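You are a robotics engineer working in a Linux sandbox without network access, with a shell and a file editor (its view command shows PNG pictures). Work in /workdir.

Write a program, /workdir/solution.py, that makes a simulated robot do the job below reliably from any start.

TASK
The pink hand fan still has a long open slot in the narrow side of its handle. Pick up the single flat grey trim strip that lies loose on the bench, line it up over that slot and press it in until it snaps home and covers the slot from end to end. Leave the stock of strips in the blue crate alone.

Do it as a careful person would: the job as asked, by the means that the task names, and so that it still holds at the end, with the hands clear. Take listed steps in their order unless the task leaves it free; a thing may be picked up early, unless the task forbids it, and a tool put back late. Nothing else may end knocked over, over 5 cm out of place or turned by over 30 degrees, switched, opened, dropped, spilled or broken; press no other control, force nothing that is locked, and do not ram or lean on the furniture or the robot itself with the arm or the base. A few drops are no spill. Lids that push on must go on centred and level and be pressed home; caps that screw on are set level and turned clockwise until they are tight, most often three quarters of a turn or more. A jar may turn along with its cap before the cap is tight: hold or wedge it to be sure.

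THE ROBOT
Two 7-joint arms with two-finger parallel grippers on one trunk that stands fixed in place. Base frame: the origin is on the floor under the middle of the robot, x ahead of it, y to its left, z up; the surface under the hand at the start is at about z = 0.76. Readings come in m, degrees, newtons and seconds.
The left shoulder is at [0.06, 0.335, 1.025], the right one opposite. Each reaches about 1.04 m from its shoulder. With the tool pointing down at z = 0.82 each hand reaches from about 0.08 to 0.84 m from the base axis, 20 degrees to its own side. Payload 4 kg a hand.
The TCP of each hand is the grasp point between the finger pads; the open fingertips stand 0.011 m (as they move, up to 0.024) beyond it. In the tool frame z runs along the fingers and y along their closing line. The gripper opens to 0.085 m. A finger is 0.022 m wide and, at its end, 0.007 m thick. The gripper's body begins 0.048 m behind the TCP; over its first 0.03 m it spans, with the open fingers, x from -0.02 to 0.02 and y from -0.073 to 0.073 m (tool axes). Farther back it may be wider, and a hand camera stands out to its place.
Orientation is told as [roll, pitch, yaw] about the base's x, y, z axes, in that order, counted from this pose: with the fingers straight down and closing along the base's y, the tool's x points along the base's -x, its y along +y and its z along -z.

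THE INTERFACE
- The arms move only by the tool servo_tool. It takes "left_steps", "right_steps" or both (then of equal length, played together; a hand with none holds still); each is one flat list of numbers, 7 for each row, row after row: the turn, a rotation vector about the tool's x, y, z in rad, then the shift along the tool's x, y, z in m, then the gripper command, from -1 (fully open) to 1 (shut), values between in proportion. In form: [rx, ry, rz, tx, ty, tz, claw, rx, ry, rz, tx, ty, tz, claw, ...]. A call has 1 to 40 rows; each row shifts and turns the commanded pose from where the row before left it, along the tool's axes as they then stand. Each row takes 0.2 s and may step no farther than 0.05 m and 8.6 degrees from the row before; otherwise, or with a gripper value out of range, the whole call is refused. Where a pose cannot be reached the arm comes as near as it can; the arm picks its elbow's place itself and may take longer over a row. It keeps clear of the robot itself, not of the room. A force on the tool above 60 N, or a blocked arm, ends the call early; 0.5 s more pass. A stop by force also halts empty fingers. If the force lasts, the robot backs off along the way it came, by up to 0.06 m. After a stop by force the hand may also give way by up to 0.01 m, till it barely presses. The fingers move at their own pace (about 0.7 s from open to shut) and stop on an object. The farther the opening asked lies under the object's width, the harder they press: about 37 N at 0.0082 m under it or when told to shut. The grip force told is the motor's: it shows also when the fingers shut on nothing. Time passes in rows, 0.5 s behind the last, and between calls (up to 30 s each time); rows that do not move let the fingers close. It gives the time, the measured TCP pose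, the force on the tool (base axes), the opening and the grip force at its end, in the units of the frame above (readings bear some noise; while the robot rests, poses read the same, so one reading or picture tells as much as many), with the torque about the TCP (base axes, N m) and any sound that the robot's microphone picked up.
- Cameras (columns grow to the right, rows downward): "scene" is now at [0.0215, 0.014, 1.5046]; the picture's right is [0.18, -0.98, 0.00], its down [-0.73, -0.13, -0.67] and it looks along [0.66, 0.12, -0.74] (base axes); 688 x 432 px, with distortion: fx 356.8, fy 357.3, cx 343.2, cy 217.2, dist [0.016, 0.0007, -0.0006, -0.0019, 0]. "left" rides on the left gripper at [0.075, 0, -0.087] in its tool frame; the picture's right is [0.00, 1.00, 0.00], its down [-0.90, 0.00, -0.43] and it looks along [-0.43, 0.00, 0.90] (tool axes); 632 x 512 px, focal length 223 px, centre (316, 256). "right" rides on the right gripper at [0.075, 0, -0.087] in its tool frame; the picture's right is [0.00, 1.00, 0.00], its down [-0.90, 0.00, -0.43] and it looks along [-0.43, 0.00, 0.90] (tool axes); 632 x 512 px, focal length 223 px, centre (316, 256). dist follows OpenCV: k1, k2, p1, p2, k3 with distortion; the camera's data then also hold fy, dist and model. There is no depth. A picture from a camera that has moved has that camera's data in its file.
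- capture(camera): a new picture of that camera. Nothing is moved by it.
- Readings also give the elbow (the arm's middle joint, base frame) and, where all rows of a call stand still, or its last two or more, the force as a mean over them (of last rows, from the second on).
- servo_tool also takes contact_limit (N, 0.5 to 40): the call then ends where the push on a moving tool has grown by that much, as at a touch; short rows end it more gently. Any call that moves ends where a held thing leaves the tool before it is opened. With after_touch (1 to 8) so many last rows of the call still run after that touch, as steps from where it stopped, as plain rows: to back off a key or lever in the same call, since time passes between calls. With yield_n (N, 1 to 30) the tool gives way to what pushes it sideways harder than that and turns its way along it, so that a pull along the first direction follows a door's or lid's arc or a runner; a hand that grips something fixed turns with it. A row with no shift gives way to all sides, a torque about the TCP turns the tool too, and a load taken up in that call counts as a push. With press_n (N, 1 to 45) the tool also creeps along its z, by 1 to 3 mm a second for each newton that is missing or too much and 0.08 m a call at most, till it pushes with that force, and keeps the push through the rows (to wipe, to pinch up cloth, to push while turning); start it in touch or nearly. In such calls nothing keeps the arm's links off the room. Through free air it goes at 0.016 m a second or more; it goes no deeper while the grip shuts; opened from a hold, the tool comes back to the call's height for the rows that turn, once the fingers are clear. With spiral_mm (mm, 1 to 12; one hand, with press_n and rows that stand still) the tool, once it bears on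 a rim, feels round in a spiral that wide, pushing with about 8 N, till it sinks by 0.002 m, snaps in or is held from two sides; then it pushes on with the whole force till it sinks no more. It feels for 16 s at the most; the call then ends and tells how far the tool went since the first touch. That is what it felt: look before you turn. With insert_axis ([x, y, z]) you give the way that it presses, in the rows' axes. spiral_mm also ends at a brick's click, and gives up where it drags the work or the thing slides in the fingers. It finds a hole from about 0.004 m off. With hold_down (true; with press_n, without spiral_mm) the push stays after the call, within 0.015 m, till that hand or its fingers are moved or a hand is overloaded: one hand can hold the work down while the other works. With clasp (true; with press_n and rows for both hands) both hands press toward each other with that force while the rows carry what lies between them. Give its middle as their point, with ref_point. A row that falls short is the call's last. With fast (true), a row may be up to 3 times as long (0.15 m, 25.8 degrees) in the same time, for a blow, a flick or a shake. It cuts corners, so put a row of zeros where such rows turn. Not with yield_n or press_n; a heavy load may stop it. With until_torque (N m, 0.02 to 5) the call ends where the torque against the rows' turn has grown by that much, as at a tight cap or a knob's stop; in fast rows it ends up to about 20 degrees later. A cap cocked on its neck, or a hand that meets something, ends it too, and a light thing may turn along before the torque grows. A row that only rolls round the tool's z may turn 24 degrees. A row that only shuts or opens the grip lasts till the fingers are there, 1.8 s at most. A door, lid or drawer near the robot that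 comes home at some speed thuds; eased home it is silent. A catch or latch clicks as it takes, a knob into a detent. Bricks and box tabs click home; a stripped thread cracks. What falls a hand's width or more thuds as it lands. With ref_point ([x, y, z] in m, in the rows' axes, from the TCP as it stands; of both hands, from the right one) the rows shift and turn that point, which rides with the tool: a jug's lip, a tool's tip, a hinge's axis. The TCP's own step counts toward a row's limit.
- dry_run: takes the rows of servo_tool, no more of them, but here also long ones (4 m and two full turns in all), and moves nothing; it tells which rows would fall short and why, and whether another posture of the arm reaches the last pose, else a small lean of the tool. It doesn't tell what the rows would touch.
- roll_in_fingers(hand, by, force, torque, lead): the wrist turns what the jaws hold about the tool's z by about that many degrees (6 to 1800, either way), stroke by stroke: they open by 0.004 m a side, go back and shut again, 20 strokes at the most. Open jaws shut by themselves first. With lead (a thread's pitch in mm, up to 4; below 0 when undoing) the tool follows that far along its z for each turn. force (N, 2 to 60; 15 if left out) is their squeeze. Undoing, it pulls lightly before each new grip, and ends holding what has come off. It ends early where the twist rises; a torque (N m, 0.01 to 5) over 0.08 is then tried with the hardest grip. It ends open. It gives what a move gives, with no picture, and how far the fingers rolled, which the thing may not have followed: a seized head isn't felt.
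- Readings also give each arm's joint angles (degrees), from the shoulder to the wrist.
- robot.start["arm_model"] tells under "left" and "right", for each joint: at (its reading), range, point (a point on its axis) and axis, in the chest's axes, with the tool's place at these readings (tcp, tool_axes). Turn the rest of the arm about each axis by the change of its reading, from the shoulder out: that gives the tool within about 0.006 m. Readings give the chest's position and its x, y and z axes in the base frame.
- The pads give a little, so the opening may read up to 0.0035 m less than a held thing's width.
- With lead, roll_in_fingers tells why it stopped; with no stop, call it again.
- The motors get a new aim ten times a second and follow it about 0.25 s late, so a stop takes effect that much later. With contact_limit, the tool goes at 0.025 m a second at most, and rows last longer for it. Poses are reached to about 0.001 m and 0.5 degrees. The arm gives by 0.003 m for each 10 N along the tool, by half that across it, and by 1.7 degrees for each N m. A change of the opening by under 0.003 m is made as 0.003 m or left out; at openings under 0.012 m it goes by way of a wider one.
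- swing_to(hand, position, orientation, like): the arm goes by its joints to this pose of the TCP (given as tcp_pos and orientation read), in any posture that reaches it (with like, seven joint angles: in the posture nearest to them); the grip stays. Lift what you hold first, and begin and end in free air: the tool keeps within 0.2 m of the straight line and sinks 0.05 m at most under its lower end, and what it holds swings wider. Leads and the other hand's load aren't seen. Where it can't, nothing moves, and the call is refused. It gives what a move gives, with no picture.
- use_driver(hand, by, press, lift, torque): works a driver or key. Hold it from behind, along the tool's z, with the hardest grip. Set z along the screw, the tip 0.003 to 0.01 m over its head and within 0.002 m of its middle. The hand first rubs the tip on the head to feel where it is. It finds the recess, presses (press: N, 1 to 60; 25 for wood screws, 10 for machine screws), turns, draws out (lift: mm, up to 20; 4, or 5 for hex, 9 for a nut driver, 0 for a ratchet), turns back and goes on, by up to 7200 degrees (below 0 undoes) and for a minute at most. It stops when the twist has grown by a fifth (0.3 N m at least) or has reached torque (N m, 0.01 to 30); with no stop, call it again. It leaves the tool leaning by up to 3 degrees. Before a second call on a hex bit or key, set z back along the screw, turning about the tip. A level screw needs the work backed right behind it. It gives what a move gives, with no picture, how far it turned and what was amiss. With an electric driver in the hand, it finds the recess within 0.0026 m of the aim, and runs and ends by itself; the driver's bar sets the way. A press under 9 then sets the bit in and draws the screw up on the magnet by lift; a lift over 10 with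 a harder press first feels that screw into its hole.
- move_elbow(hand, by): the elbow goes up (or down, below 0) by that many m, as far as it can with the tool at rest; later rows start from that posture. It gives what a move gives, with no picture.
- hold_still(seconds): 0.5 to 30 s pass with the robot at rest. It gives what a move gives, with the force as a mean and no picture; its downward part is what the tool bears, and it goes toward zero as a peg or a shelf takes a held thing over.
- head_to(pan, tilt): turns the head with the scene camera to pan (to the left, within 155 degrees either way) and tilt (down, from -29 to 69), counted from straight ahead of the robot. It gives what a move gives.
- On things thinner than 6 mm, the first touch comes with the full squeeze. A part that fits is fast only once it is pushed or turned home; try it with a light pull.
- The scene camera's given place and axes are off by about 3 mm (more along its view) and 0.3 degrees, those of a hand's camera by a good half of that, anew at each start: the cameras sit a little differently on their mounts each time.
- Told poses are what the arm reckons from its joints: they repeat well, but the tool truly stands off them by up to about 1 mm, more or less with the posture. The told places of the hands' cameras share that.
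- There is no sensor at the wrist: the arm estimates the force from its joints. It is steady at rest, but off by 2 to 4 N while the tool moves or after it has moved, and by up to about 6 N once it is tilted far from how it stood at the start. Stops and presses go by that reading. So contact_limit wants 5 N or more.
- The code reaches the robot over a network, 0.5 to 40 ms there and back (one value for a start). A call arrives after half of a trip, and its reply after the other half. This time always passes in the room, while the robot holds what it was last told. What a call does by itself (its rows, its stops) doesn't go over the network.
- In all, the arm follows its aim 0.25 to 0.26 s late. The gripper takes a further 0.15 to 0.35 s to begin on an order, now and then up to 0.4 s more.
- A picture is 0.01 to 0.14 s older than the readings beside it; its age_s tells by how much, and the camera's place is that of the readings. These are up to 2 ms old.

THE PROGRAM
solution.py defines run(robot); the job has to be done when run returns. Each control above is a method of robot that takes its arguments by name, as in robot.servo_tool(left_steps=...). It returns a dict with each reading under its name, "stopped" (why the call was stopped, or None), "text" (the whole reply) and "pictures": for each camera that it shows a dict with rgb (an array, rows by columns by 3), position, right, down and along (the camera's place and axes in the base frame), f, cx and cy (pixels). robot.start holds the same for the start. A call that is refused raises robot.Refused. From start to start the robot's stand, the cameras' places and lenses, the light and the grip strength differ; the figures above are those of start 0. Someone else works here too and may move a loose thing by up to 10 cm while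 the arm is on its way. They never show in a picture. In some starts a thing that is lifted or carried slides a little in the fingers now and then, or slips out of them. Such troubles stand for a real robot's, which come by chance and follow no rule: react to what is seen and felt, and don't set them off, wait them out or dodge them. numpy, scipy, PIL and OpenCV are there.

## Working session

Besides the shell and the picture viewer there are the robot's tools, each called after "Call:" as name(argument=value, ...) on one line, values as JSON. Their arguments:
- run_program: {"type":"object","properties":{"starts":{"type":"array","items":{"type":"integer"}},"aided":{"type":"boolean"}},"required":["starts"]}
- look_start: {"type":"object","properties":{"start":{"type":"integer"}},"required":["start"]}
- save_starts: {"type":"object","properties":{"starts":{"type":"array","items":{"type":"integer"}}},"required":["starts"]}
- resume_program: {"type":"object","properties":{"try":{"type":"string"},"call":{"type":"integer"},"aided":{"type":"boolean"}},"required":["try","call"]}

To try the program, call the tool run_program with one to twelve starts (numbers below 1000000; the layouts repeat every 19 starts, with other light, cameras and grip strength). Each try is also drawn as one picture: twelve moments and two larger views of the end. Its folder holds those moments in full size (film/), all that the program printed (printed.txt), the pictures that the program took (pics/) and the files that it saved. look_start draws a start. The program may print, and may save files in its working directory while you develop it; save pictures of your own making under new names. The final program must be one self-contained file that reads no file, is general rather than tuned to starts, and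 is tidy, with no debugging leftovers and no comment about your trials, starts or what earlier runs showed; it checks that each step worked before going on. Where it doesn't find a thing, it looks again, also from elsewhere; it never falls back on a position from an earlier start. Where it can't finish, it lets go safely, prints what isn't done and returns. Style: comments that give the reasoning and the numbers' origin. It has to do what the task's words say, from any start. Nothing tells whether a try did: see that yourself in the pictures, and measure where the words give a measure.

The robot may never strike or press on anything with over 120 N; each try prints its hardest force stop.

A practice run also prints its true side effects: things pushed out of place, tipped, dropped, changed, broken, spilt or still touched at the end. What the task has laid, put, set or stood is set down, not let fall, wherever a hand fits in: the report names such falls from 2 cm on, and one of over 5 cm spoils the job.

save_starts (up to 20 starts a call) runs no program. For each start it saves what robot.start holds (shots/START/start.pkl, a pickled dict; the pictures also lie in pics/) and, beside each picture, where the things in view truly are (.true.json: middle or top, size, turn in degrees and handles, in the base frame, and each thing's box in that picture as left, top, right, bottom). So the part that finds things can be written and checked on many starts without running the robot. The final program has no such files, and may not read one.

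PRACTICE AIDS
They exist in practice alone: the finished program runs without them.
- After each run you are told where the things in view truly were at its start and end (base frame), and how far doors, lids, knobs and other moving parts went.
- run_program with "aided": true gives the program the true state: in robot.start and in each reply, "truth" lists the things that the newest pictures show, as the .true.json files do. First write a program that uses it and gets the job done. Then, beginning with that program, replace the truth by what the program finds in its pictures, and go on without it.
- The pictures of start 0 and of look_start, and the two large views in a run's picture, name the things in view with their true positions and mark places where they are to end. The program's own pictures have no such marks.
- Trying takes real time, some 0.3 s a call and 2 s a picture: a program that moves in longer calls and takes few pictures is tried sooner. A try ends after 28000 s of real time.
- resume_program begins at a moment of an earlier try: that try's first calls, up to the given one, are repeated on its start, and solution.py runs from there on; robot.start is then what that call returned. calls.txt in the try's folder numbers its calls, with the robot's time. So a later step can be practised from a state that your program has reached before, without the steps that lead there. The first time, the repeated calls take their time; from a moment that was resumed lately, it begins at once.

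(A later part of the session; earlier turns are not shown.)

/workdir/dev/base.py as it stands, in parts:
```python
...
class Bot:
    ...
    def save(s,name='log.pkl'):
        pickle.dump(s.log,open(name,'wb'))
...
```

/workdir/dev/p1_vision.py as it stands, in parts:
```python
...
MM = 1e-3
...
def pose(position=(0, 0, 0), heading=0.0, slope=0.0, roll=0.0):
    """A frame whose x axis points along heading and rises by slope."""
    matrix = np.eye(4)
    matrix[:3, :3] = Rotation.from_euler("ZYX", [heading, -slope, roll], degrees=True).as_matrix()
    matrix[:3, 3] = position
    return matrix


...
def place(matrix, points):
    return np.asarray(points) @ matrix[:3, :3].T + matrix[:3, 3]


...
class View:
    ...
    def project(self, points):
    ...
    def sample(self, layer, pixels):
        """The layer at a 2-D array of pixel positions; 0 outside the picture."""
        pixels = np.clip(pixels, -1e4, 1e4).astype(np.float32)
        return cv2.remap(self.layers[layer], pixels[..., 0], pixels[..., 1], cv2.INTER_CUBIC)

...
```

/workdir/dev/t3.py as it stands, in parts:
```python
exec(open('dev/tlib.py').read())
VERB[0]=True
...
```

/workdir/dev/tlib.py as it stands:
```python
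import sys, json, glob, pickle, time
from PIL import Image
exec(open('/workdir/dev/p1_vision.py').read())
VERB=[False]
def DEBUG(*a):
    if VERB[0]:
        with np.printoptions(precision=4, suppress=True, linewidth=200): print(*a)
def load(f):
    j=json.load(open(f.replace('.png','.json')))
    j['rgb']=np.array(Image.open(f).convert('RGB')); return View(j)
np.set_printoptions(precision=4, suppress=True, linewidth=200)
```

Call:
run_program(starts=[0,1,2,3,7,5], aided=true)

```text
start 0: the program ran to its end; ended at 170 s after 118 calls; force stops 0; side effects: none; picture: runs/021_start0/film.png
truly, at the start (base frame, m): screwless hand fan middle [0.813, -0.079, 0.783], turned -18.0 degrees; trim strip middle [0.72, 0.05, 0.761], turned -90.0 degrees; charging cable middle [0.814, -0.17, 0.763]; red work block middle [0.85, -0.3, 0.775], turned -88.0 degrees
truly, at the end (base frame, m): screwless hand fan middle [0.814, -0.078, 0.783], turned -18.0 degrees
truly, parts that move: fan head turns from 0 (shut) to 80 (open) degrees: 0 at the start, 0 to 0.1 on the way, 0.1 at the end; fan button slides from 0 (shut) to 1 (open) mm: -0 at the start, -0 to -0 on the way, -0 at the end; driver bit turns from 0 (shut) to 360 (open) degrees: -0 at the start, -0 to -0 on the way, -0 at the end
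6  0.28 -0.05  0.01  0.19]
 [96] picture | TRUE d fan [0.814, -0.078, 0.783] -19.0 3 [0.76, 0.806] | TRUE strip [0.803, -0.075, 0.811] -19.0 5 [0.807, 0.816]
    fit 62 grey 0.98 [-0.09 -0.17  0.22 -0.06  0.   -0.   -0.14]
    fit 80 grey 0.71 [-1.   -0.27  1.28  0.79 -0.01 -0.01 -0.85]
    fit 80 tint 0.85 [-0.49 -0.14 -0.85 -0.03 -0.    0.01  0.45]
  grip [ 0.6306 -1.0017  3.9418] [-0.1179 33.2374 -0.0027]
  off [-0.17 -0.64  4.93] -0.18
  landed [-0.61  0.08  0.11] 0.02
  landed [0.4  0.17 0.7 ] 0.02
  landed [-0.17 -0.34  0.  ] 0.02
 [100] picture | TRUE d fan [0.814, -0.078, 0.783] -19.0 3 [0.76, 0.806] | TRUE strip [0.803, -0.075, 0.806] -18.0 5 [0.802, 0.811]
    fit 62 grey 0.98 [ 0.16 -0.08 -0.16 -0.04  0.01 -0.   -0.13]
    fit 80 grey 0.91 [ 0.43  0.03 -0.49  0.08 -0.01 -0.01 -0.69]
  grip [ 0.1962 -1.0374  4.4365] [-0.2044 33.2488  0.0109]
  off [ 0.1  -0.22  0.03] 0.16
 [104] picture | TRUE d fan [0.814, -0.078, 0.783] -19.0 3 [0.76, 0.806] | TRUE strip [0.803, -0.074, 0.802] -19.0 3 [0.799, 0.806]
    fit 152 grey 0.99 [ 0.03 -0.03  0.1   0.03  0.05 -0.   -0.23]
  on fan? 0.85 [ 0.8044 -0.0738  0.7994] 162.0
    fit 132 tint 0.68 [ 1.6  -0.01 -1.85 -0.61  0.07  0.01  0.05]
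    cutout [ -2. 164.]
  covers (array([-0.53,  0.31,  0.15]), array([-0.23, -0.07, -0.01]))
  stopped: stopped in row 19 (left hand): the force on the tool changed by as much as was asked; the commanded  [ 0.804  -0.0751  0.8037]
  stopped: stopped in row 7 (left hand): the force on the tool changed by as much as was asked; the commanded p [ 0.8034 -0.0754  0.8036]
  press [-0.1 -0.4  3. ] [ 0.8034 -0.0754  0.8036] 43.9
  press [-0.9  0.1  6. ] [ 0.8038 -0.0757  0.8035] 43.7
  press [-1.6  0.4  8.9] [ 0.804  -0.0757  0.8033] 43.6
  press [-3.3  1.4 11.7] [ 0.8042 -0.0757  0.8032] 43.5
  press [-3.8  2.2 16.1] [ 0.8042 -0.0755  0.8029] 43.2
  press [-3.7  2.6 18.6] [ 0.8043 -0.0757  0.8029] 43.1
  press [-5.5  2.9 22.1] [ 0.8044 -0.0758  0.8028] 43.1
  HEARD snap 160.1
  press [-5.6  3.  24.5] [ 0.8041 -0.076   0.8017] 42.0
 [117] picture | TRUE d fan [0.814, -0.078, 0.783] -18.0 3 [0.76, 0.806] | TRUE strip [0.803, -0.075, 0.801] -18.0 3 [0.798, 0.805]
    fit 152 grey 0.95 [ 0.34 -0.11  0.5   0.16  0.04 -0.   -0.22]
  on fan? 0.89 [ 0.8036 -0.074   0.7999] 162.0
    fit 132 tint 0.85 [ 0.08  0.   -0.97 -0.53  0.04  0.03 -0.48]
    cutout [ -1. 117.]
  covers (array([ 0.03, -0.01,  1.03]), array([-0.28, -0.04, -0.03]))
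Done: the strip has snapped home and covers the slot.

start 1: the program ran to its end; ended at 114 s after 83 calls; force stops 0; side effects: none; picture: runs/021_start1/film.png
truly, at the start (base frame, m): screwless hand fan middle [0.713, -0.079, 0.783], turned -18.0 degrees; charging cable middle [0.714, -0.17, 0.763]; trim strip middle [0.62, 0.05, 0.761], turned -90.0 degrees; red work block middle [0.75, -0.3, 0.775], turned -88.0 degrees; small screwdriver middle [0.791, -0.375, 0.764], turned -78.0 degrees; fan head middle [0.797, -0.106, 0.788], turned to 0.0 degrees (shut 0.0, open 80.0); driver bit middle [0.653, -0.511, 0.777], turned to -0.0 degrees (shut 0.0, open 360.0); charging plug middle [0.81, -0.171, 0.765], turned -91.0 degrees
truly, at the end (base frame, m): screwless hand fan middle [0.713, -0.079, 0.783], turned -18.0 degrees; driver bit middle [0.653, -0.511, 0.777], turned to -0.0 degrees (shut 0.0, open 360.0)
truly, parts that move: fan head turns from 0 (shut) to 80 (open) degrees: 0 at the start, 0 to 0 on the way, 0 at the end; driver bit turns from 0 (shut) to 360 (open) degrees: -0 at the start, -0 to -0 on the way, -0 at the end; fan button slides from 0 (shut) to 1 (open) mm: -0 at the start, -0 to -0 on the way, -0 at the end
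 0.11
  landed [-0.16  0.4  -0.6 ] -0.09
 [63] picture | TRUE d fan [0.713, -0.079, 0.783] -18.0 3 [0.76, 0.806] | TRUE strip [0.703, -0.075, 0.805] -18.0 2 [0.803, 0.808]
    fit 62 grey 0.89 [ 0.38  0.09 -0.03  0.35  0.   -0.   -0.26]
    fit 80 grey 0.76 [ -5.98   0.05 -15.86  -0.15  -0.     0.02   0.5 ]
    fit 80 tint 0.89 [ 0.73  0.53  1.48 -0.31 -0.   -0.01  0.09]
  grip [ 0.8796  0.7735 -2.2659] [ 0.5804 28.4484  0.0466]
  off [ 0.21  0.82 -0.56] -0.77
  landed [-0.62 -0.66 -0.23] 0.13
  landed [-0.05  0.24  0.07] 0.23
 [66] picture | TRUE d fan [0.713, -0.079, 0.783] -18.0 3 [0.76, 0.806] | TRUE strip [0.702, -0.075, 0.806] -18.0 3 [0.803, 0.808]
    fit 62 grey 0.92 [ 0.19 -0.09 -0.44 -0.08  0.   -0.   -0.2 ]
    fit 80 grey 0.71 [ -6.88  -0.3  -17.64  -0.16   0.02   0.01   0.18]
    fit 80 tint 0.84 [-0.02 -0.06 -0.54  0.13 -0.01  0.    0.25]
  grip [ 0.9062  0.8346 -1.7257] [ 0.4502 28.4603  0.0446]
  off [-0.29  0.28  0.07] 0.44
 [70] picture | TRUE d fan [0.713, -0.079, 0.783] -18.0 3 [0.76, 0.806] | TRUE strip [0.702, -0.075, 0.802] -18.0 3 [0.799, 0.806]
    fit 152 grey 0.92 [ 0.2   0.11  0.61 -0.    0.03 -0.   -0.37]
  on fan? 0.88 [ 0.7055 -0.077   0.805 ] 162.0
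    fit 132 tint 0.77 [ 1.27 -0.2  -2.25  0.79 -0.08  0.04  0.24]
    cutout [ -1. 154.]
  covers (array([-0.21,  0.51, -0.25]), array([ 0.38,  0.08, -0.04]))
  stopped: stopped in row 19 (left hand): the force on the tool changed by as much as was asked; the commanded  [ 0.7055 -0.077   0.8044]
  stopped: stopped in row 6 (left hand): the force on the tool changed by as much as was asked; the commanded p [ 0.7055 -0.0769  0.8044]
  press [-0.2  0.4  2.6] [ 0.7055 -0.0769  0.8044] 43.6
  press [-1.6  1.3  6.8] [ 0.7058 -0.0773  0.8042] 43.4
  press [-2.   1.4 10.7] [ 0.7058 -0.0774  0.804 ] 43.2
  press [-3.6  2.4 14.1] [ 0.7058 -0.0775  0.8036] 42.8
  press [-3.3  2.5 18. ] [ 0.7059 -0.0775  0.8035] 42.7
  press [-3.4  2.3 21.6] [ 0.706  -0.0776  0.8034] 42.6
  HEARD snap 105.3
  press [-5.9  3.7 26. ] [ 0.7055 -0.0773  0.8025] 41.7
 [82] picture | TRUE d fan [0.713, -0.079, 0.783] -18.0 3 [0.76, 0.806] | TRUE strip [0.702, -0.076, 0.801] -17.0 3 [0.798, 0.805]
    fit 152 grey 0.93 [ 0.69  0.04  1.75  0.12  0.03 -0.   -0.47]
  on fan? 0.87 [ 0.7048 -0.0772  0.8062] 162.0
    fit 132 tint 0.94 [ 1.16  0.13 -3.89  0.75 -0.19 -0.03 -0.17]
    cutout [ -0. 130.]
  covers (array([-1.05, -0.13, -1.89]), array([0.22, 0.19, 0.03]))
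Done: the strip has snapped home and covers the slot.

start 2: the program ran to its end; ended at 77 s after 45 calls; force stops 0; side effects: none; picture: runs/021_start2/film.png
truly, at the start (base frame, m): screwless hand fan middle [0.763, -0.079, 0.783], turned -18.0 degrees; charging cable middle [0.764, -0.17, 0.763]; trim strip middle [0.67, 0.05, 0.761], turned -90.0 degrees; red work block middle [0.8, -0.3, 0.775], turned -88.0 degrees; fan head middle [0.847, -0.106, 0.788], turned to 0.0 degrees (shut 0.0, open 80.0); charging plug middle [0.86, -0.171, 0.765], turned -91.0 degrees; driver bit middle [0.703, -0.511, 0.777], turned to -0.0 degrees (shut 0.0, open 360.0)
truly, at the end (base frame, m): screwless hand fan middle [0.763, -0.079, 0.783], turned -18.0 degrees; driver bit middle [0.703, -0.511, 0.777], turned to -0.0 degrees (shut 0.0, open 360.0); small screw middle [0.708, -0.357, 0.761], turned 30.0 degrees
truly, parts that move: fan head turns from 0 (shut) to 80 (open) degrees: 0 at the start, 0 to 0 on the way, 0 at the end; driver bit turns from 0 (shut) to 360 (open) degrees: -0 at the start, -0 to -0 on the way, -0 at the end; fan button slides from 0 (shut) to 1 (open) mm: -0 at the start, -0 to -0 on the way, -0 at the end
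8 -2.37 -0.36 -0.03 -0.01  0.16]
 [24] picture | TRUE d fan [0.763, -0.079, 0.783] -18.0 3 [0.76, 0.806] | TRUE strip [0.753, -0.076, 0.811] -18.0 4 [0.807, 0.814]
    fit 62 grey 0.94 [-0.61  0.34 -1.27  0.12  0.   -0.   -0.08]
    fit 80 grey 0.78 [ 0.22  0.09 -0.51 -0.    0.01 -0.   -1.26]
    fit 80 tint 1.0 [ 0.14  0.   -0.67 -0.03 -0.    0.01  0.6 ]
  grip [ 1.3309 -1.6184 -0.7811] [ 0.1212 31.9298 -0.0271]
  off [ 0.7  -0.53  3.97] -0.1
  landed [-0.2   0.93  0.22] -0.4
  landed [-0.38 -0.38  1.07] 0.3
  landed [-0.47  0.22 -0.33] 0.3
 [28] picture | TRUE d fan [0.763, -0.079, 0.783] -18.0 3 [0.76, 0.806] | TRUE strip [0.752, -0.075, 0.806] -18.0 4 [0.803, 0.81]
    fit 62 grey 0.98 [-0.18 -0.37  0.17 -0.01  0.01 -0.   -0.07]
    fit 80 grey 0.8 [ 0.   -0.58 -0.02 -0.1   0.01  0.01 -1.14]
    fit 80 tint 0.81 [ 0.17 -0.5   1.36  0.08 -0.   -0.    0.48]
  grip [ 1.1567 -1.1161 -2.1415] [ 0.0356 31.9337 -0.0239]
  off [-0.1   0.09 -0.32] 0.4
 [32] picture | TRUE d fan [0.763, -0.079, 0.783] -18.0 3 [0.76, 0.806] | TRUE strip [0.752, -0.075, 0.802] -18.0 3 [0.799, 0.806]
    fit 152 grey 1.0 [ 0.22  0.43  0.45 -0.02  0.03 -0.   -0.17]
  on fan? 0.89 [ 0.7536 -0.0738  0.8033] 162.0
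    fit 132 tint 0.66 [ 0.51  0.33 -2.42  0.02 -0.13 -0.02  0.42]
    cutout [ -2. 144.]
  covers (array([-0.4 , -0.33, -0.42]), array([0.1 , 0.13, 0.02]))
  stopped: stopped in row 17 (left hand): the force on the tool changed by as much as was asked; the commanded  [ 0.7532 -0.0756  0.8038]
  stopped: stopped in row 7 (left hand): the force on the tool changed by as much as was asked; the commanded p [ 0.7533 -0.0757  0.8038]
  press [0.2 0.3 3.8] [ 0.7533 -0.0757  0.8038] 43.8
  press [-1.   1.3  7.7] [ 0.7536 -0.0758  0.8035] 43.6
  press [-1.5  2.  11.6] [ 0.7538 -0.0759  0.8033] 43.4
  press [-3.4  2.4 15.3] [ 0.7538 -0.0759  0.8029] 43.0
  press [-4.   3.1 18.7] [ 0.754  -0.0759  0.8028] 42.9
  press [-5.7  4.7 22.8] [ 0.7541 -0.076   0.8027] 42.8
  HEARD snap 67.5
  press [-4.9  2.9 24.8] [ 0.7536 -0.0757  0.8019] 41.9
 [44] picture | TRUE d fan [0.763, -0.079, 0.783] -18.0 3 [0.76, 0.806] | TRUE strip [0.752, -0.075, 0.801] -18.0 3 [0.798, 0.805]
    fit 152 grey 0.96 [ 0.39  0.25  0.33  0.08  0.04 -0.   -0.1 ]
  on fan? 0.89 [ 0.7538 -0.074   0.8032] 162.0
    fit 132 tint 0.77 [ 0.04  0.08 -2.08 -0.31 -0.1  -0.    0.18]
    cutout [ -1. 129.]
  covers (array([ 0.07, -0.08, -0.08]), array([-0.32,  0.1 ,  0.  ]))
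Done: the strip has snapped home and covers the slot.

start 3: the program ran to its end; ended at 79 s after 45 calls; force stops 0; side effects: none; picture: runs/021_start3/film.png
truly, at the start (base frame, m): screwless hand fan middle [0.813, -0.079, 0.783], turned -18.0 degrees; trim strip middle [0.72, 0.05, 0.761], turned -90.0 degrees; charging cable middle [0.814, -0.17, 0.763]; driver bit middle [0.753, -0.511, 0.777], turned to -0.0 degrees (shut 0.0, open 360.0)
truly, at the end (base frame, m): screwless hand fan middle [0.813, -0.079, 0.783], turned -18.0 degrees
truly, parts that move: driver bit turns from 0 (shut) to 360 (open) degrees: -0 at the start, -0 to -0 on the way, -0 at the end; fan head turns from 0 (shut) to 80 (open) degrees: 0 at the start, 0 to 0 on the way, 0 at the end; fan button slides from 0 (shut) to 1 (open) mm: -0 at the start, -0 to -0 on the way, -0 at the end
ture | TRUE d fan [0.813, -0.079, 0.783] -18.0 3 [0.76, 0.806] | TRUE strip [0.803, -0.076, 0.812] -18.0 1 [0.81, 0.814]
    fit 62 grey 0.84 [-0.29  0.08 -0.24  0.18  0.01  0.    0.16]
    fit 80 grey 0.75 [ -7.2    0.24 -13.28   0.13   0.    -0.01  -0.04]
    fit 80 tint 0.84 [-1.01  0.12 -1.75 -0.   -0.   -0.03  0.58]
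  grip [ 2.3218 -0.334   0.443 ] [-0.0546 28.7761  0.0341]
  off [ 0.04 -0.49  5.12] 0.13
  landed [-1.05  0.51  0.38] -0.37
  landed [ 0.04  0.02 -0.32] -0.07
 [27] picture | TRUE d fan [0.813, -0.079, 0.783] -18.0 3 [0.76, 0.806] | TRUE strip [0.803, -0.076, 0.807] -18.0 0 [0.806, 0.808]
    fit 62 grey 0.97 [ 0.48  0.46  0.21 -0.1   0.   -0.   -0.08]
    fit 80 grey 0.7 [ 0.57  0.13  4.56 -0.06 -0.02 -0.   -1.56]
    fit 80 tint 0.84 [ 0.54 -0.01  0.43 -0.18 -0.02 -0.    0.02]
  grip [ 1.7859 -0.3164  0.0097] [ 0.1195 28.7965  0.039 ]
  off [ 0.1  -0.46 -0.29] -0.15
 [31] picture | TRUE d fan [0.813, -0.079, 0.783] -18.0 3 [0.76, 0.806] | TRUE strip [0.802, -0.075, 0.802] -18.0 3 [0.799, 0.806]
    fit 152 grey 0.96 [-0.11 -0.21 -0.2  -0.19  0.03 -0.   -0.06]
  on fan? 0.78 [ 0.8028 -0.0749  0.8018] 165.0
    fit 132 tint 0.7 [ 1.6   0.63  0.25 -2.29  0.08  0.01  0.63]
    cutout [  0. 169.]
  covers (array([-1.45, -0.71,  2.25]), array([ 0.67, -0.08, -0.01]))
  stopped: stopped in row 18 (left hand): the force on the tool changed by as much as was asked; the commanded  [ 0.8042 -0.0764  0.8035]
  stopped: stopped in row 7 (left hand): the force on the tool changed by as much as was asked; the commanded p [ 0.8043 -0.0761  0.8035]
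  press [-0.6 -1.4  4.3] [ 0.8043 -0.0761  0.8035] 43.6
  press [-1.4 -0.7  7.7] [ 0.8046 -0.0764  0.8033] 43.4
  press [-1.6  0.  11.3] [ 0.8047 -0.0766  0.8031] 43.2
  press [-3.5  0.4 14.7] [ 0.8046 -0.0769  0.803 ] 43.1
  press [-3.4  1.1 17.3] [ 0.8047 -0.0771  0.803 ] 43.1
  press [-3.6  2.  20. ] [ 0.8048 -0.0772  0.8028] 42.9
  press [-3.6  1.4 22.8] [ 0.8048 -0.0773  0.8026] 42.7
  HEARD snap 68.2
  press [-4.9  3.2 26.2] [ 0.8046 -0.077   0.8017] 41.8
 [44] picture | TRUE d fan [0.813, -0.079, 0.783] -18.0 3 [0.76, 0.806] | TRUE strip [0.802, -0.075, 0.801] -18.0 3 [0.798, 0.805]
    fit 152 grey 0.91 [ 0.75 -0.19  1.44  0.12  0.01 -0.   -0.29]
  on fan? 0.79 [ 0.8035 -0.0751  0.8035] 162.0
    fit 132 tint 0.76 [ 1.    0.   -1.96  0.68  0.   -0.03  0.13]
    cutout [ -0. 148.]
  covers (array([-0.89,  0.01,  0.04]), array([ 0.32, -0.  ,  0.03]))
Done: the strip has snapped home and covers the slot.

start 7: the program ran to its end; ended at 55 s after 29 calls; force stops 0; side effects: none; picture: runs/021_start7/film.png
truly, at the start (base frame, m): screwless hand fan middle [0.713, -0.079, 0.783], turned -18.0 degrees; charging cable middle [0.714, -0.17, 0.763]; red work block middle [0.75, -0.3, 0.775], turned -88.0 degrees; small screwdriver middle [0.791, -0.375, 0.764], turned -78.0 degrees; driver bit middle [0.653, -0.511, 0.777], turned to -0.0 degrees (shut 0.0, open 360.0); trim strip middle [0.62, 0.05, 0.761], turned -90.0 degrees; fan head middle [0.797, -0.106, 0.788], turned to 0.0 degrees (shut 0.0, open 80.0); charging plug middle [0.81, -0.171, 0.765], turned -91.0 degrees
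truly, at the end (base frame, m): screwless hand fan middle [0.713, -0.079, 0.783], turned -18.0 degrees; driver bit middle [0.653, -0.511, 0.777], turned to -0.0 degrees (shut 0.0, open 360.0)
truly, parts that move: driver bit turns from 0 (shut) to 360 (open) degrees: -0 at the start, -0 to -0 on the way, -0 at the end; fan head turns from 0 (shut) to 80 (open) degrees: 0 at the start, 0 to 0 on the way, 0 at the end; fan button slides from 0 (shut) to 1 (open) mm: -0 at the start, -0 to -0 on the way, -0 at the end
 0.762]
  fan? 0.69 [ 0.7077 -0.0794  0.8024] -19.999999999999993
    fit 120 grey 0.97 [-2.28  1.9   3.57  1.76 -0.01  0.02  0.04]
  flat? 0.87 [0.6209 0.0487 0.762 ] 88.0
    fit 132 grey 1.0 [ 0.07  0.48  4.21  1.87 -0.04  0.   -0.05]
    cutout [  1. 139.]
 [13] picture | TRUE d fan [0.713, -0.079, 0.783] -18.0 3 [0.76, 0.806] | TRUE strip [0.62, 0.05, 0.761] -90.0 0 [0.76, 0.762]
  fan? 0.57 [ 0.7777 -0.0074  0.8024] -90.0
    fit 120 grey 0.38 [ 4.09 -4.43  2.18 -0.04  0.   -0.    0.05]
  fan? 0.57 [ 0.6877 -0.0714  0.8024] -19.999999999999993
    fit 120 grey 0.99 [-5.61  2.2   3.35  1.95  0.01  0.    0.12]
  flat? 0.85 [0.6199 0.0497 0.762 ] 88.0
    fit 132 grey 1.0 [-0.53 -0.01  3.58  1.89 -0.11  0.01  0.1 ]
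    cutout [  0. 188.]
    ring 0.127
  stopped: stopped in row 21 (left hand): the force on the tool changed by as much as was asked; the commanded  [0.6197 0.0497 0.7603]
  stopped: stopped in row 5 (left hand): the force on the tool changed by as much as was asked; the commanded p [0.6196 0.0499 0.7603]
  pinched 0.0145 33.1 bench 0.7603237204778932
 [22] picture | TRUE d fan [0.713, -0.079, 0.783] -18.0 3 [0.76, 0.806] | TRUE strip [0.6, -0.041, 0.826] -17.0 3 [0.823, 0.83]
    fit 80 grey 1.0 [ 0.56 -0.15  4.46  0.31  2.23 -0.   -0.06]
  grip [-0.81    0.1489 -6.4284] [-0.3035 29.7669 -0.0125]
  fan? 0.8 [ 0.7097 -0.0774  0.8024] -19.999999999999993
    fit 120 grey 1.0 [-3.2   0.01  4.37 -0.57 -0.   -0.01 -0.08]
  stopped: stopped in row 7 (left hand): the held thing left the tool; the commanded pose is now the measured o [ 0.7016 -0.0759  0.8113]
Looking again: stopped in row 7 (left hand): the held thing left the tool; the commanded pose is now the measured one
 [26] picture | TRUE d fan [0.713, -0.079, 0.783] -18.0 3 [0.76, 0.806] | TRUE strip [0.722, -0.05, 0.761] -19.0 180 [0.76, 0.762]
  fan? 0.83 [ 0.7037 -0.0754  0.8024] -19.999999999999993
    fit 120 grey 0.95 [-1.41  0.36  4.03  0.69  0.01 -0.    0.06]
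 [28] picture | TRUE d fan [0.713, -0.079, 0.783] -18.0 3 [0.76, 0.806] | TRUE strip [0.722, -0.05, 0.761] -19.0 180 [0.76, 0.762]
  flat? 0.85 [ 0.724  -0.0513  0.762 ] 160.0
    fit 132 grey 1.0 [ 1.2   0.38  4.77  0.74 -0.03  0.    0.21]
    cutout [ -1. 126.]
found flat [ 0.7227 -0.0512  0.7668] [-19.2579   0.026   -0.0024] slot [ 0.7033 -0.0755  0.8063] [-18.0616   3.2107  -0.0402]
hold left None
hold left None
Not done: the strip is not pressed into the slot, because no hand can get at the strip without upsetting the fan

start 5: the program ran to its end; ended at 78 s after 45 calls; force stops 0; side effects: none; picture: runs/021_start5/film.png
truly, at the start (base frame, m): screwless hand fan middle [0.763, -0.079, 0.783], turned -18.0 degrees; trim strip middle [0.67, 0.05, 0.761], turned -90.0 degrees; charging cable middle [0.764, -0.17, 0.763]; red work block middle [0.8, -0.3, 0.775], turned -88.0 degrees; driver bit middle [0.703, -0.511, 0.777], turned to -0.0 degrees (shut 0.0, open 360.0); small screwdriver middle [0.841, -0.375, 0.764], turned -78.0 degrees
truly, at the end (base frame, m): screwless hand fan middle [0.763, -0.079, 0.783], turned -18.0 degrees; driver bit middle [0.703, -0.511, 0.777], turned to -0.0 degrees (shut 0.0, open 360.0); small screw middle [0.708, -0.357, 0.761], turned 30.0 degrees
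truly, parts that move: driver bit turns from 0 (shut) to 360 (open) degrees: -0 at the start, -0 to -0 on the way, -0 at the end; fan head turns from 0 (shut) to 80 (open) degrees: 0 at the start, 0 to 0 on the way, 0 at the end; fan button slides from 0 (shut) to 1 (open) mm: -0 at the start, -0 to -0 on the way, -0 at the end
.12 -4.99 -0.35 -0.02 -0.    0.11]
 [24] picture | TRUE d fan [0.763, -0.079, 0.783] -18.0 3 [0.76, 0.806] | TRUE strip [0.756, -0.073, 0.811] -18.0 2 [0.809, 0.813]
    fit 62 grey 0.92 [-1.87 -2.1  -1.63  0.09  0.   -0.    0.01]
    fit 80 grey 0.71 [-1.49  1.02 -2.81 -0.36  0.02 -0.01  1.01]
    fit 80 tint 0.99 [ 0.11  0.19  0.65  0.18 -0.01 -0.    0.14]
  grip [ 0.3094 -0.5434 -0.9418] [-0.0847 29.2376  0.0186]
  off [2.27 2.49 4.34] -0.2
  landed [-0.63 -0.63  0.32] 0.0
  landed [0.04 0.27 0.03] 0.3
  landed [-0.34  0.14 -0.07] 0.2
 [28] picture | TRUE d fan [0.763, -0.079, 0.783] -18.0 3 [0.76, 0.806] | TRUE strip [0.753, -0.075, 0.807] -18.0 2 [0.805, 0.809]
    fit 62 grey 0.95 [-0.08 -0.5  -0.84  0.06  0.01 -0.    0.08]
    fit 80 grey 0.54 [ 0.03 -0.6  -5.83 -0.22 -0.01  0.   -0.91]
    fit 80 tint 0.92 [-0.01 -0.47 -0.38  0.1  -0.01 -0.01  0.37]
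  grip [ 0.3214 -0.0733 -0.5584] [-0.1886 29.2489  0.026 ]
  off [-0.32  0.18 -0.07] 0.24
 [32] picture | TRUE d fan [0.763, -0.079, 0.783] -18.0 3 [0.76, 0.806] | TRUE strip [0.752, -0.075, 0.802] -18.0 3 [0.799, 0.806]
    fit 152 grey 0.95 [ 0.3   0.36  0.98 -0.11  0.05 -0.   -0.24]
  on fan? 0.85 [ 0.7541 -0.0754  0.8026] 162.0
    fit 132 tint 0.74 [ 1.72  0.21 -3.08  0.65 -0.07 -0.03  0.69]
    cutout [ -1. 127.]
  covers (array([-1.61, -0.2 , -1.08]), array([0.5 , 0.07, 0.03]))
  stopped: stopped in row 21 (left hand): the force on the tool changed by as much as was asked; the commanded  [ 0.7546 -0.0764  0.8036]
  stopped: stopped in row 7 (left hand): the force on the tool changed by as much as was asked; the commanded p [ 0.7544 -0.0764  0.8035]
  press [-0.6  0.9  2.5] [ 0.7544 -0.0764  0.8035] 43.6
  press [0.  0.4 5.3] [ 0.7543 -0.0763  0.8033] 43.4
  press [-1.9  2.5  9.6] [ 0.7547 -0.0766  0.8031] 43.2
  press [-3.6  2.9 13.3] [ 0.7549 -0.0767  0.8031] 43.2
  press [-4.2  2.5 16.6] [ 0.7552 -0.0764  0.8028] 42.9
  press [-4.6  3.4 20. ] [ 0.7554 -0.0764  0.8027] 42.8
  HEARD snap 68.5
  press [-3.6  3.2 22.5] [ 0.755  -0.0762  0.8014] 41.5
 [44] picture | TRUE d fan [0.763, -0.079, 0.783] -18.0 3 [0.76, 0.806] | TRUE strip [0.752, -0.075, 0.801] -18.0 3 [0.798, 0.805]
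    fit 152 grey 0.98 [ 0.41  0.17  0.57 -0.07  0.04  0.   -0.17]
  on fan? 0.86 [ 0.7552 -0.0756  0.8022] 162.0
    fit 132 tint 0.82 [ 1.72  0.12 -4.89 -0.04 -0.24  0.02  0.63]
    cutout [ -1. 123.]
  covers (array([-0.66,  0.2 , -2.89]), array([-0.23,  0.24, -0.02]))
Done: the strip has snapped home and covers the slot.
```

```bash
cd /workdir; for s in 0 1; do echo == $s; grep -v "^    \|fan?\|flat?\|press\|changed by" runs/021_start$s/printed.txt | cut -c1-190; done; grep -h "stopped.*left the tool" -B3 runs/013_start7/printed.txt; cat runs/013_start7/calls.txt | tail -8; tail -12 runs/021_start7/calls.txt; tail -8 runs/013_start3/calls.txt
```

```text
== 0
 [4] picture | TRUE d fan [0.813, -0.079, 0.783] -18.0 3 [0.76, 0.806]
 [6] picture | TRUE d fan [0.813, -0.079, 0.783] -18.0 3 [0.76, 0.806] | TRUE strip [0.72, 0.05, 0.761] -90.0 0 [0.76, 0.762]
 [8] picture | TRUE d fan [0.813, -0.079, 0.783] -18.0 3 [0.76, 0.806] | TRUE strip [0.72, 0.05, 0.761] -90.0 0 [0.76, 0.762]
found flat [0.7204 0.0511 0.7573] [-89.8278  -0.       0.0131] slot [ 0.8025 -0.0741  0.7976] [-17.8531   3.2033   0.022 ]
hold left [ 0. 32. -0.]
 [10] picture | TRUE d fan [0.813, -0.079, 0.783] -18.0 3 [0.76, 0.806] | TRUE strip [0.72, 0.05, 0.761] -90.0 0 [0.76, 0.762]
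 [13] picture | TRUE d fan [0.813, -0.079, 0.783] -18.0 3 [0.76, 0.806] | TRUE strip [0.72, 0.05, 0.761] -90.0 0 [0.76, 0.762]
  pinched 0.0144 22.1 bench 0.7597177647852994
 [22] picture | TRUE d fan [0.813, -0.079, 0.783] -18.0 3 [0.76, 0.806] | TRUE strip [0.698, -0.041, 0.826] -18.0 3 [0.823, 0.83]
  grip [ 1.0119 -1.0116  2.4034] [ 0.1682 30.9356 -0.0003]
 [24] picture | TRUE d fan [0.813, -0.079, 0.783] -18.0 3 [0.76, 0.806] | TRUE strip [0.802, -0.074, 0.812] -18.0 2 [0.809, 0.815]
  grip [ 0.6891 -1.0281  2.6114] [ 0.1939 30.9358  0.0002]
  off [-0.45  0.57  5.94] -0.19
  landed [-0.16  0.02 -0.21] 0.01
 [26] picture | TRUE d fan [0.813, -0.079, 0.783] -18.0 3 [0.76, 0.806] | TRUE strip [0.802, -0.075, 0.806] -18.0 2 [0.804, 0.809]
  grip [ 6.6273 -1.1153 18.7017] [ 0.0224 30.9356 -0.0033]
  off [-6.18  0.07 -0.54] 0.16
  landed [ 0.24  0.32 -0.44] 0.26
 [28] picture | TRUE d fan [0.813, -0.079, 0.783] -18.0 3 [0.76, 0.806] | TRUE strip [0.808, -0.077, 0.806] -18.0 2 [0.804, 0.809]
  grip [11.9662 -1.4748 31.2296] [-0.0821 30.9263 -0.0047]
  off [-4.73  0.68 -0.74] 0.42
  landed [ 0.09  0.01 -0.18] 0.12
 [30] picture | TRUE d fan [0.813, -0.079, 0.783] -18.0 3 [0.76, 0.806] | TRUE strip [0.813, -0.079, 0.808] -18.0 3 [0.804, 0.811]
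  grip [11.5965 -0.9443 31.5416] [ 0.1387 30.9266 -0.0048]
  off [ 0.12 -0.29 -0.16] -0.12
 [34] picture | TRUE d fan [0.813, -0.079, 0.783] -18.0 3 [0.76, 0.806] | TRUE strip [0.813, -0.079, 0.803] -18.0 5 [0.798, 0.808]
  covers (array([10.84, -0.5 , -0.13]), array([0.33, 0.19, 0.01]))
Looking again: the strip lies askew on the slot
 [37] picture | TRUE d fan [0.813, -0.079, 0.783] -18.0 3 [0.76, 0.806] | TRUE strip [0.813, -0.079, 0.803] -18.0 5 [0.798, 0.808]
 [39] picture | TRUE d fan [0.813, -0.079, 0.783] -18.0 3 [0.76, 0.806] | TRUE strip [0.813, -0.079, 0.803] -18.0 5 [0.798, 0.808]
found on the fan [ 0.8126 -0.0775  0.801 ] [-17.7647   3.3588  -0.1334] slot [ 0.8029 -0.0739  0.7971] [-17.8891   3.1996  -0.1181]
hold left [-0. 32. -0.]
 [41] picture | TRUE d fan [0.813, -0.079, 0.783] -18.0 3 [0.76, 0.806] | TRUE strip [0.813, -0.079, 0.803] -18.0 5 [0.798, 0.808]
 [44] picture | TRUE d fan [0.813, -0.079, 0.783] -18.0 3 [0.76, 0.806] | TRUE strip [0.813, -0.079, 0.803] -18.0 5 [0.798, 0.808]
  landed [0.76 0.76 0.84] 0.02
  landed [-0.24 -0.71 -0.46] 0.02
  landed [-0.01  0.13  0.33] -0.38
  landed [ 0.13  0.06 -0.21] -0.18
  pinched 0.0144 19.3 bench 0.7597177647852994
 [53] picture | TRUE d fan [0.813, -0.078, 0.783] -18.0 3 [0.76, 0.806] | TRUE strip [0.697, -0.039, 0.825] -18.0 6 [0.819, 0.83]
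  grip [ 1.2068 -0.9798  3.148 ] [-0.3837 28.7392 -0.0271]
 [55] picture | TRUE d fan [0.813, -0.078, 0.783] -18.0 3 [0.76, 0.806] | TRUE strip [0.804, -0.076, 0.812] -18.0 4 [0.808, 0.816]
  grip [ 1.1745 -0.9228  4.8347] [-0.3802 28.7275 -0.0189]
  off [ 1.9  -0.73  6.48] 0.71
  landed [-0.    0.96  0.22] -0.29
  landed [-0.66 -0.57 -0.58] -0.29
  landed [-0.1   0.12 -0.37] 0.21
 [59] picture | TRUE d fan [0.813, -0.078, 0.783] -19.0 3 [0.76, 0.806] | TRUE strip [0.803, -0.075, 0.806] -18.0 3 [0.802, 0.809]
  grip [ 0.9396 -0.9806  3.4466] [-0.3835 28.7345 -0.013 ]
  off [-0.12 -0.12 -0.36] 0.39
 [63] picture | TRUE d fan [0.814, -0.078, 0.783] -19.0 3 [0.76, 0.806] | TRUE strip [0.803, -0.074, 0.804] -17.0 3 [0.8, 0.807]
  covers (array([-0.38, -0.16,  1.69]), array([ 1.89, -0.  ,  0.02]))
  stopped: stopped in row 5 (left hand): the arm was blocked; the commanded pose is now the measured one [ 0.8038 -0.0762  0.805 ]
Looking again: the strip did not snap in
 [79] picture | TRUE d fan [0.814, -0.078, 0.783] -18.0 3 [0.76, 0.806] | TRUE strip [0.803, -0.075, 0.804] -17.0 3 [0.8, 0.807]
 [81] picture | TRUE d fan [0.814, -0.078, 0.783] -18.0 3 [0.76, 0.806] | TRUE strip [0.803, -0.075, 0.804] -17.0 3 [0.8, 0.807]
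found on the fan [ 0.8028 -0.0733  0.799 ] [-16.7692   3.1769  -0.19  ] slot [ 0.8034 -0.0735  0.7973] [-18.2987   3.2012  -0.0946]
hold left [-0. 32.  0.]
 [83] picture | TRUE d fan [0.814, -0.078, 0.783] -18.0 3 [0.76, 0.806] | TRUE strip [0.803, -0.075, 0.804] -17.0 3 [0.8, 0.807]
 [86] picture | TRUE d fan [0.814, -0.078, 0.783] -18.0 3 [0.76, 0.806] | TRUE strip [0.803, -0.075, 0.804] -17.0 3 [0.8, 0.807]
  landed [-0.34 -0.75  0.66] 0.47
  landed [-0.58 -0.1  -0.76] -0.43
  landed [ 0.09 -0.15  0.36] -0.03
  pinched 0.0144 22.4 bench 0.7597177647852994
 [94] picture | TRUE d fan [0.814, -0.078, 0.783] -19.0 3 [0.76, 0.806] | TRUE strip [0.699, -0.039, 0.826] -18.0 5 [0.822, 0.829]
  grip [ 0.136  -1.1378  3.0869] [-0.1521 33.2341  0.0045]
 [96] picture | TRUE d fan [0.814, -0.078, 0.783] -19.0 3 [0.76, 0.806] | TRUE strip [0.803, -0.075, 0.811] -19.0 5 [0.807, 0.816]
  grip [ 0.6306 -1.0017  3.9418] [-0.1179 33.2374 -0.0027]
  off [-0.17 -0.64  4.93] -0.18
  landed [-0.61  0.08  0.11] 0.02
  landed [0.4  0.17 0.7 ] 0.02
  landed [-0.17 -0.34  0.  ] 0.02
 [100] picture | TRUE d fan [0.814, -0.078, 0.783] -19.0 3 [0.76, 0.806] | TRUE strip [0.803, -0.075, 0.806] -18.0 5 [0.802, 0.811]
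  grip [ 0.1962 -1.0374  4.4365] [-0.2044 33.2488  0.0109]
  off [ 0.1  -0.22  0.03] 0.16
 [104] picture | TRUE d fan [0.814, -0.078, 0.783] -19.0 3 [0.76, 0.806] | TRUE strip [0.803, -0.074, 0.802] -19.0 3 [0.799, 0.806]
  covers (array([-0.53,  0.31,  0.15]), array([-0.23, -0.07, -0.01]))
  HEARD snap 160.1
 [117] picture | TRUE d fan [0.814, -0.078, 0.783] -18.0 3 [0.76, 0.806] | TRUE strip [0.803, -0.075, 0.801] -18.0 3 [0.798, 0.805]
  covers (array([ 0.03, -0.01,  1.03]), array([-0.28, -0.04, -0.03]))
Done: the strip has snapped home and covers the slot.
== 1
 [4] picture | TRUE d fan [0.713, -0.079, 0.783] -18.0 3 [0.76, 0.806]
 [6] picture | TRUE d fan [0.713, -0.079, 0.783] -18.0 3 [0.76, 0.806] | TRUE strip [0.62, 0.05, 0.761] -90.0 0 [0.76, 0.762]
 [8] picture | TRUE d fan [0.713, -0.079, 0.783] -18.0 3 [0.76, 0.806] | TRUE strip [0.62, 0.05, 0.761] -90.0 0 [0.76, 0.762]
found flat [0.6219 0.0487 0.7614] [-89.7963  -0.0294   0.0092] slot [ 0.7039 -0.076   0.8027] [-17.8551   3.2119   0.0186]
hold left [ 0. 32. -0.]
 [10] picture | TRUE d fan [0.713, -0.079, 0.783] -18.0 3 [0.76, 0.806] | TRUE strip [0.62, 0.05, 0.761] -90.0 0 [0.76, 0.762]
 [13] picture | TRUE d fan [0.713, -0.079, 0.783] -18.0 3 [0.76, 0.806] | TRUE strip [0.62, 0.05, 0.761] -90.0 0 [0.76, 0.762]
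  pinched 0.0145 30.8 bench 0.7607947397489915
 [22] picture | TRUE d fan [0.713, -0.079, 0.783] -18.0 3 [0.76, 0.806] | TRUE strip [0.598, -0.04, 0.827] -18.0 5 [0.822, 0.831]
  grip [ 0.6835  1.209  -2.1841] [-0.3555 29.8213 -0.0151]
 [24] picture | TRUE d fan [0.713, -0.079, 0.783] -18.0 3 [0.76, 0.806] | TRUE strip [0.701, -0.076, 0.812] -18.0 4 [0.809, 0.815]
  grip [ 0.7776  1.124  -1.4485] [-0.1181 29.8261 -0.0027]
  off [-1.12 -1.77  5.36] -0.23
  landed [ 0.09  0.25 -0.85] -0.23
  landed [0.03 0.4  0.31] -0.03
 [27] picture | TRUE d fan [0.713, -0.079, 0.783] -18.0 3 [0.76, 0.806] | TRUE strip [0.702, -0.075, 0.807] -18.0 4 [0.805, 0.809]
  grip [ 1.3343  1.1393 -1.1803] [-0.487  29.8432 -0.0096]
  off [-0.94  0.28  0.28] 0.44
  landed [ 0.22 -0.35 -0.38] 0.14
 [29] picture | TRUE d fan [0.713, -0.079, 0.783] -18.0 3 [0.76, 0.806] | TRUE strip [0.703, -0.076, 0.806] -18.0 4 [0.804, 0.809]
  grip [ 8.9963  1.0297 18.7404] [-0.4352 29.8352  0.0072]
  off [-7.03 -0.31 -0.81] 0.07
  landed [-0.29  0.02  0.19] 0.07
 [31] picture | TRUE d fan [0.713, -0.079, 0.783] -18.0 3 [0.76, 0.806] | TRUE strip [0.71, -0.077, 0.807] -18.0 4 [0.805, 0.81]
  grip [12.6294  1.073  26.5159] [-0.4856 29.8305  0.0076]
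  off [-3.71 -0.03 -0.01] 0.13
  landed [-0.01  0.25  0.79] 0.13
  landed [-0.02  0.07 -0.12] -0.17
 [34] picture | TRUE d fan [0.713, -0.079, 0.783] -18.0 3 [0.76, 0.806] | TRUE strip [0.713, -0.078, 0.807] -18.0 4 [0.805, 0.81]
  grip [11.7502  1.1784 23.6238] [-0.3473 29.8341  0.0045]
  off [ 0.37 -0.02 -0.07] -0.31
 [38] picture | TRUE d fan [0.713, -0.079, 0.783] -18.0 3 [0.76, 0.806] | TRUE strip [0.713, -0.078, 0.803] -18.0 5 [0.798, 0.808]
  covers (array([11.16,  0.01,  0.73]), array([ 0.02,  0.07, -0.01]))
Looking again: the strip lies askew on the slot
 [41] picture | TRUE d fan [0.713, -0.079, 0.783] -18.0 3 [0.76, 0.806] | TRUE strip [0.713, -0.078, 0.803] -18.0 5 [0.798, 0.808]
 [43] picture | TRUE d fan [0.713, -0.079, 0.783] -18.0 3 [0.76, 0.806] | TRUE strip [0.713, -0.078, 0.803] -18.0 5 [0.798, 0.808]
found on the fan [ 0.7143 -0.0797  0.8056] [-17.8894   3.3783  -0.1206] slot [ 0.7037 -0.0762  0.8021] [-17.8409   3.2117  -0.1204]
hold left [-0. 32. -0.]
 [45] picture | TRUE d fan [0.713, -0.079, 0.783] -18.0 3 [0.76, 0.806] | TRUE strip [0.713, -0.078, 0.803] -18.0 5 [0.798, 0.808]
 [48] picture | TRUE d fan [0.713, -0.079, 0.783] -18.0 3 [0.76, 0.806] | TRUE strip [0.713, -0.078, 0.803] -18.0 5 [0.798, 0.808]
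  landed [ 0.04  0.45 -0.37] 0.37
  landed [ 0.51 -0.32  0.82] -0.03
  landed [-0.48 -0.85 -0.08] -0.03
  landed [ 0.34  0.89 -0.08] 0.07
  landed [-0.38  0.3   0.63] -0.33
  landed [ 0.13 -0.35 -0.06] 0.17
  pinched 0.014 24.6 bench 0.7607947397489915
 [59] picture | TRUE d fan [0.713, -0.079, 0.783] -18.0 3 [0.76, 0.806] | TRUE strip [0.597, -0.042, 0.826] -19.0 6 [0.821, 0.832]
  grip [ 1.026   1.048  -0.7458] [ 0.5701 28.4247  0.0511]
 [61] picture | TRUE d fan [0.713, -0.079, 0.783] -18.0 3 [0.76, 0.806] | TRUE strip [0.703, -0.075, 0.811] -18.0 3 [0.808, 0.814]
  grip [ 1.6105  1.2982 -0.7901] [ 0.2753 28.4437  0.0406]
  off [-0.11  0.74  5.24] 0.11
  landed [-0.16  0.4  -0.6 ] -0.09
 [63] picture | TRUE d fan [0.713, -0.079, 0.783] -18.0 3 [0.76, 0.806] | TRUE strip [0.703, -0.075, 0.805] -18.0 2 [0.803, 0.808]
  grip [ 0.8796  0.7735 -2.2659] [ 0.5804 28.4484  0.0466]
  off [ 0.21  0.82 -0.56] -0.77
  landed [-0.62 -0.66 -0.23] 0.13
  landed [-0.05  0.24  0.07] 0.23
 [66] picture | TRUE d fan [0.713, -0.079, 0.783] -18.0 3 [0.76, 0.806] | TRUE strip [0.702, -0.075, 0.806] -18.0 3 [0.803, 0.808]
  grip [ 0.9062  0.8346 -1.7257] [ 0.4502 28.4603  0.0446]
  off [-0.29  0.28  0.07] 0.44
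 [70] picture | TRUE d fan [0.713, -0.079, 0.783] -18.0 3 [0.76, 0.806] | TRUE strip [0.702, -0.075, 0.802] -18.0 3 [0.799, 0.806]
  covers (array([-0.21,  0.51, -0.25]), array([ 0.38,  0.08, -0.04]))
  HEARD snap 105.3
 [82] picture | TRUE d fan [0.713, -0.079, 0.783] -18.0 3 [0.76, 0.806] | TRUE strip [0.702, -0.076, 0.801] -17.0 3 [0.798, 0.805]
  covers (array([-1.05, -0.13, -1.89]), array([0.22, 0.19, 0.03]))
Done: the strip has snapped home and covers the slot.
   TRUE screwless hand fan [0.713, -0.079, 0.783] -18.0 3 [0.76, 0.806]
   TRUE trim strip [0.62, 0.05, 0.771] -90.0 0 [0.77, 0.773]
  held 1.0 [-0.86 -0.25 -1.05  0.07 -0.5   0.    0.27]
  stopped: stopped in row 6 (left hand): the held thing left the tool; the commanded pose is now the 
13 25.2 s servo_tool
14 25.3 s capture
15 26.0 s servo_tool
16 27.2 s servo_tool
17 28.3 s servo_tool
18 28.3 s capture
19 29.8 s servo_tool
20 29.9 s capture
18 36.4 s servo_tool
19 38.3 s servo_tool
20 39.4 s servo_tool
21 42.1 s servo_tool
22 42.1 s capture
23 45.4 s servo_tool
24 46.6 s servo_tool
25 48.0 s servo_tool
26 48.0 s capture
27 50.0 s servo_tool
28 50.1 s capture
29 55.4 s servo_tool
13 23.9 s servo_tool
14 24.0 s capture
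15 24.7 s servo_tool
16 25.9 s servo_tool
17 27.0 s servo_tool
18 27.0 s capture
19 30.2 s servo_tool
20 30.2 s capture
```

View /workdir/runs/021_start7/pics/028_left.png

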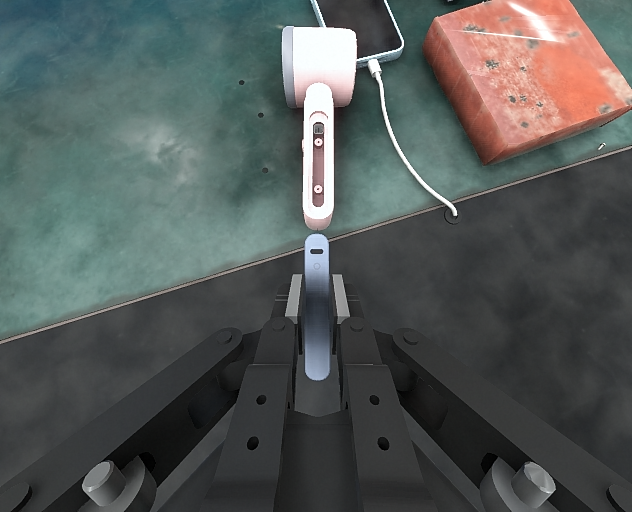

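```bash
cd /workdir; ls runs/021_start7/pics/*png runs/021_start0/pics/*png | tr '\n' ' '; cat > dev/t4.py <<'EOF'
exec(open('dev/tlib.py').read())
X={0:0.8031,1:0.7031,2:0.7531}
rows=[]
def rect(v,fr,layer):
    xs=np.arange(-55,75,0.15)*MM; ys=np.arange(16,-16,-0.15)*MM
    P=np.stack(np.broadcast_arrays(xs[None,:],ys[:,None],0),-1)
    px=v.project(place(fr,P)).astype(np.float32)
    if layer=='rgb': return cv2.remap(v.picture['rgb'],px[...,0],px[...,1],cv2.INTER_CUBIC)
    t=v.sample(layer,px); lo,hi=np.percentile(t,[1,99]); return np.repeat(np.uint8(np.clip((t-lo)/(hi-lo),0,1)*255)[...,None],3,2)
for s in (0,3,5):
    fs=sorted(glob.glob(f'runs/021_start{s}/pics/*_left.png'))
    for k,h in ((7,4.5),(-2,2)):
        v=load(fs[k]); fr=pose((X[s%3],-0.0755,0.8024+h*MM),-18,3.2)
        rows.append(np.hstack([rect(v,fr,'rgb'),rect(v,fr,'tint')]))
Image.fromarray(np.vstack(rows)).save('pics/tint.png')
EOF
python3 dev/t4.py
```

```text
runs/021_start0/pics/000_left.png runs/021_start0/pics/000_right.png runs/021_start0/pics/000_scene.png runs/021_start0/pics/005_scene.png runs/021_start0/pics/008_left.png runs/021_start0/pics/010_left.png runs/021_start0/pics/013_left.png runs/021_start0/pics/017_left.png runs/021_start0/pics/028_left.png runs/021_start0/pics/031_left.png runs/021_start0/pics/033_left.png runs/021_start0/pics/035_left.png runs/021_start0/pics/037_left.png runs/021_start0/pics/042_left.png runs/021_start0/pics/045_left.png runs/021_start0/pics/048_left.png runs/021_start0/pics/050_left.png runs/021_start0/pics/054_left.png runs/021_start0/pics/065_left.png runs/021_start0/pics/068_left.png runs/021_start0/pics/072_left.png runs/021_start0/pics/077_left.png runs/021_start0/pics/097_left.png runs/021_start0/pics/099_left.png runs/021_start0/pics/102_left.png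 runs/021_start0/pics/105_left.png runs/021_start0/pics/115_left.png runs/021_start0/pics/117_left.png runs/021_start0/pics/121_left.png runs/021_start0/pics/126_left.png runs/021_start0/pics/142_left.png runs/021_start7/pics/000_left.png runs/021_start7/pics/000_right.png runs/021_start7/pics/000_scene.png runs/021_start7/pics/005_scene.png runs/021_start7/pics/008_left.png runs/021_start7/pics/010_left.png runs/021_start7/pics/013_left.png runs/021_start7/pics/016_left.png runs/021_start7/pics/028_left.png runs/021_start7/pics/033_left.png runs/021_start7/pics/035_left.png 
```

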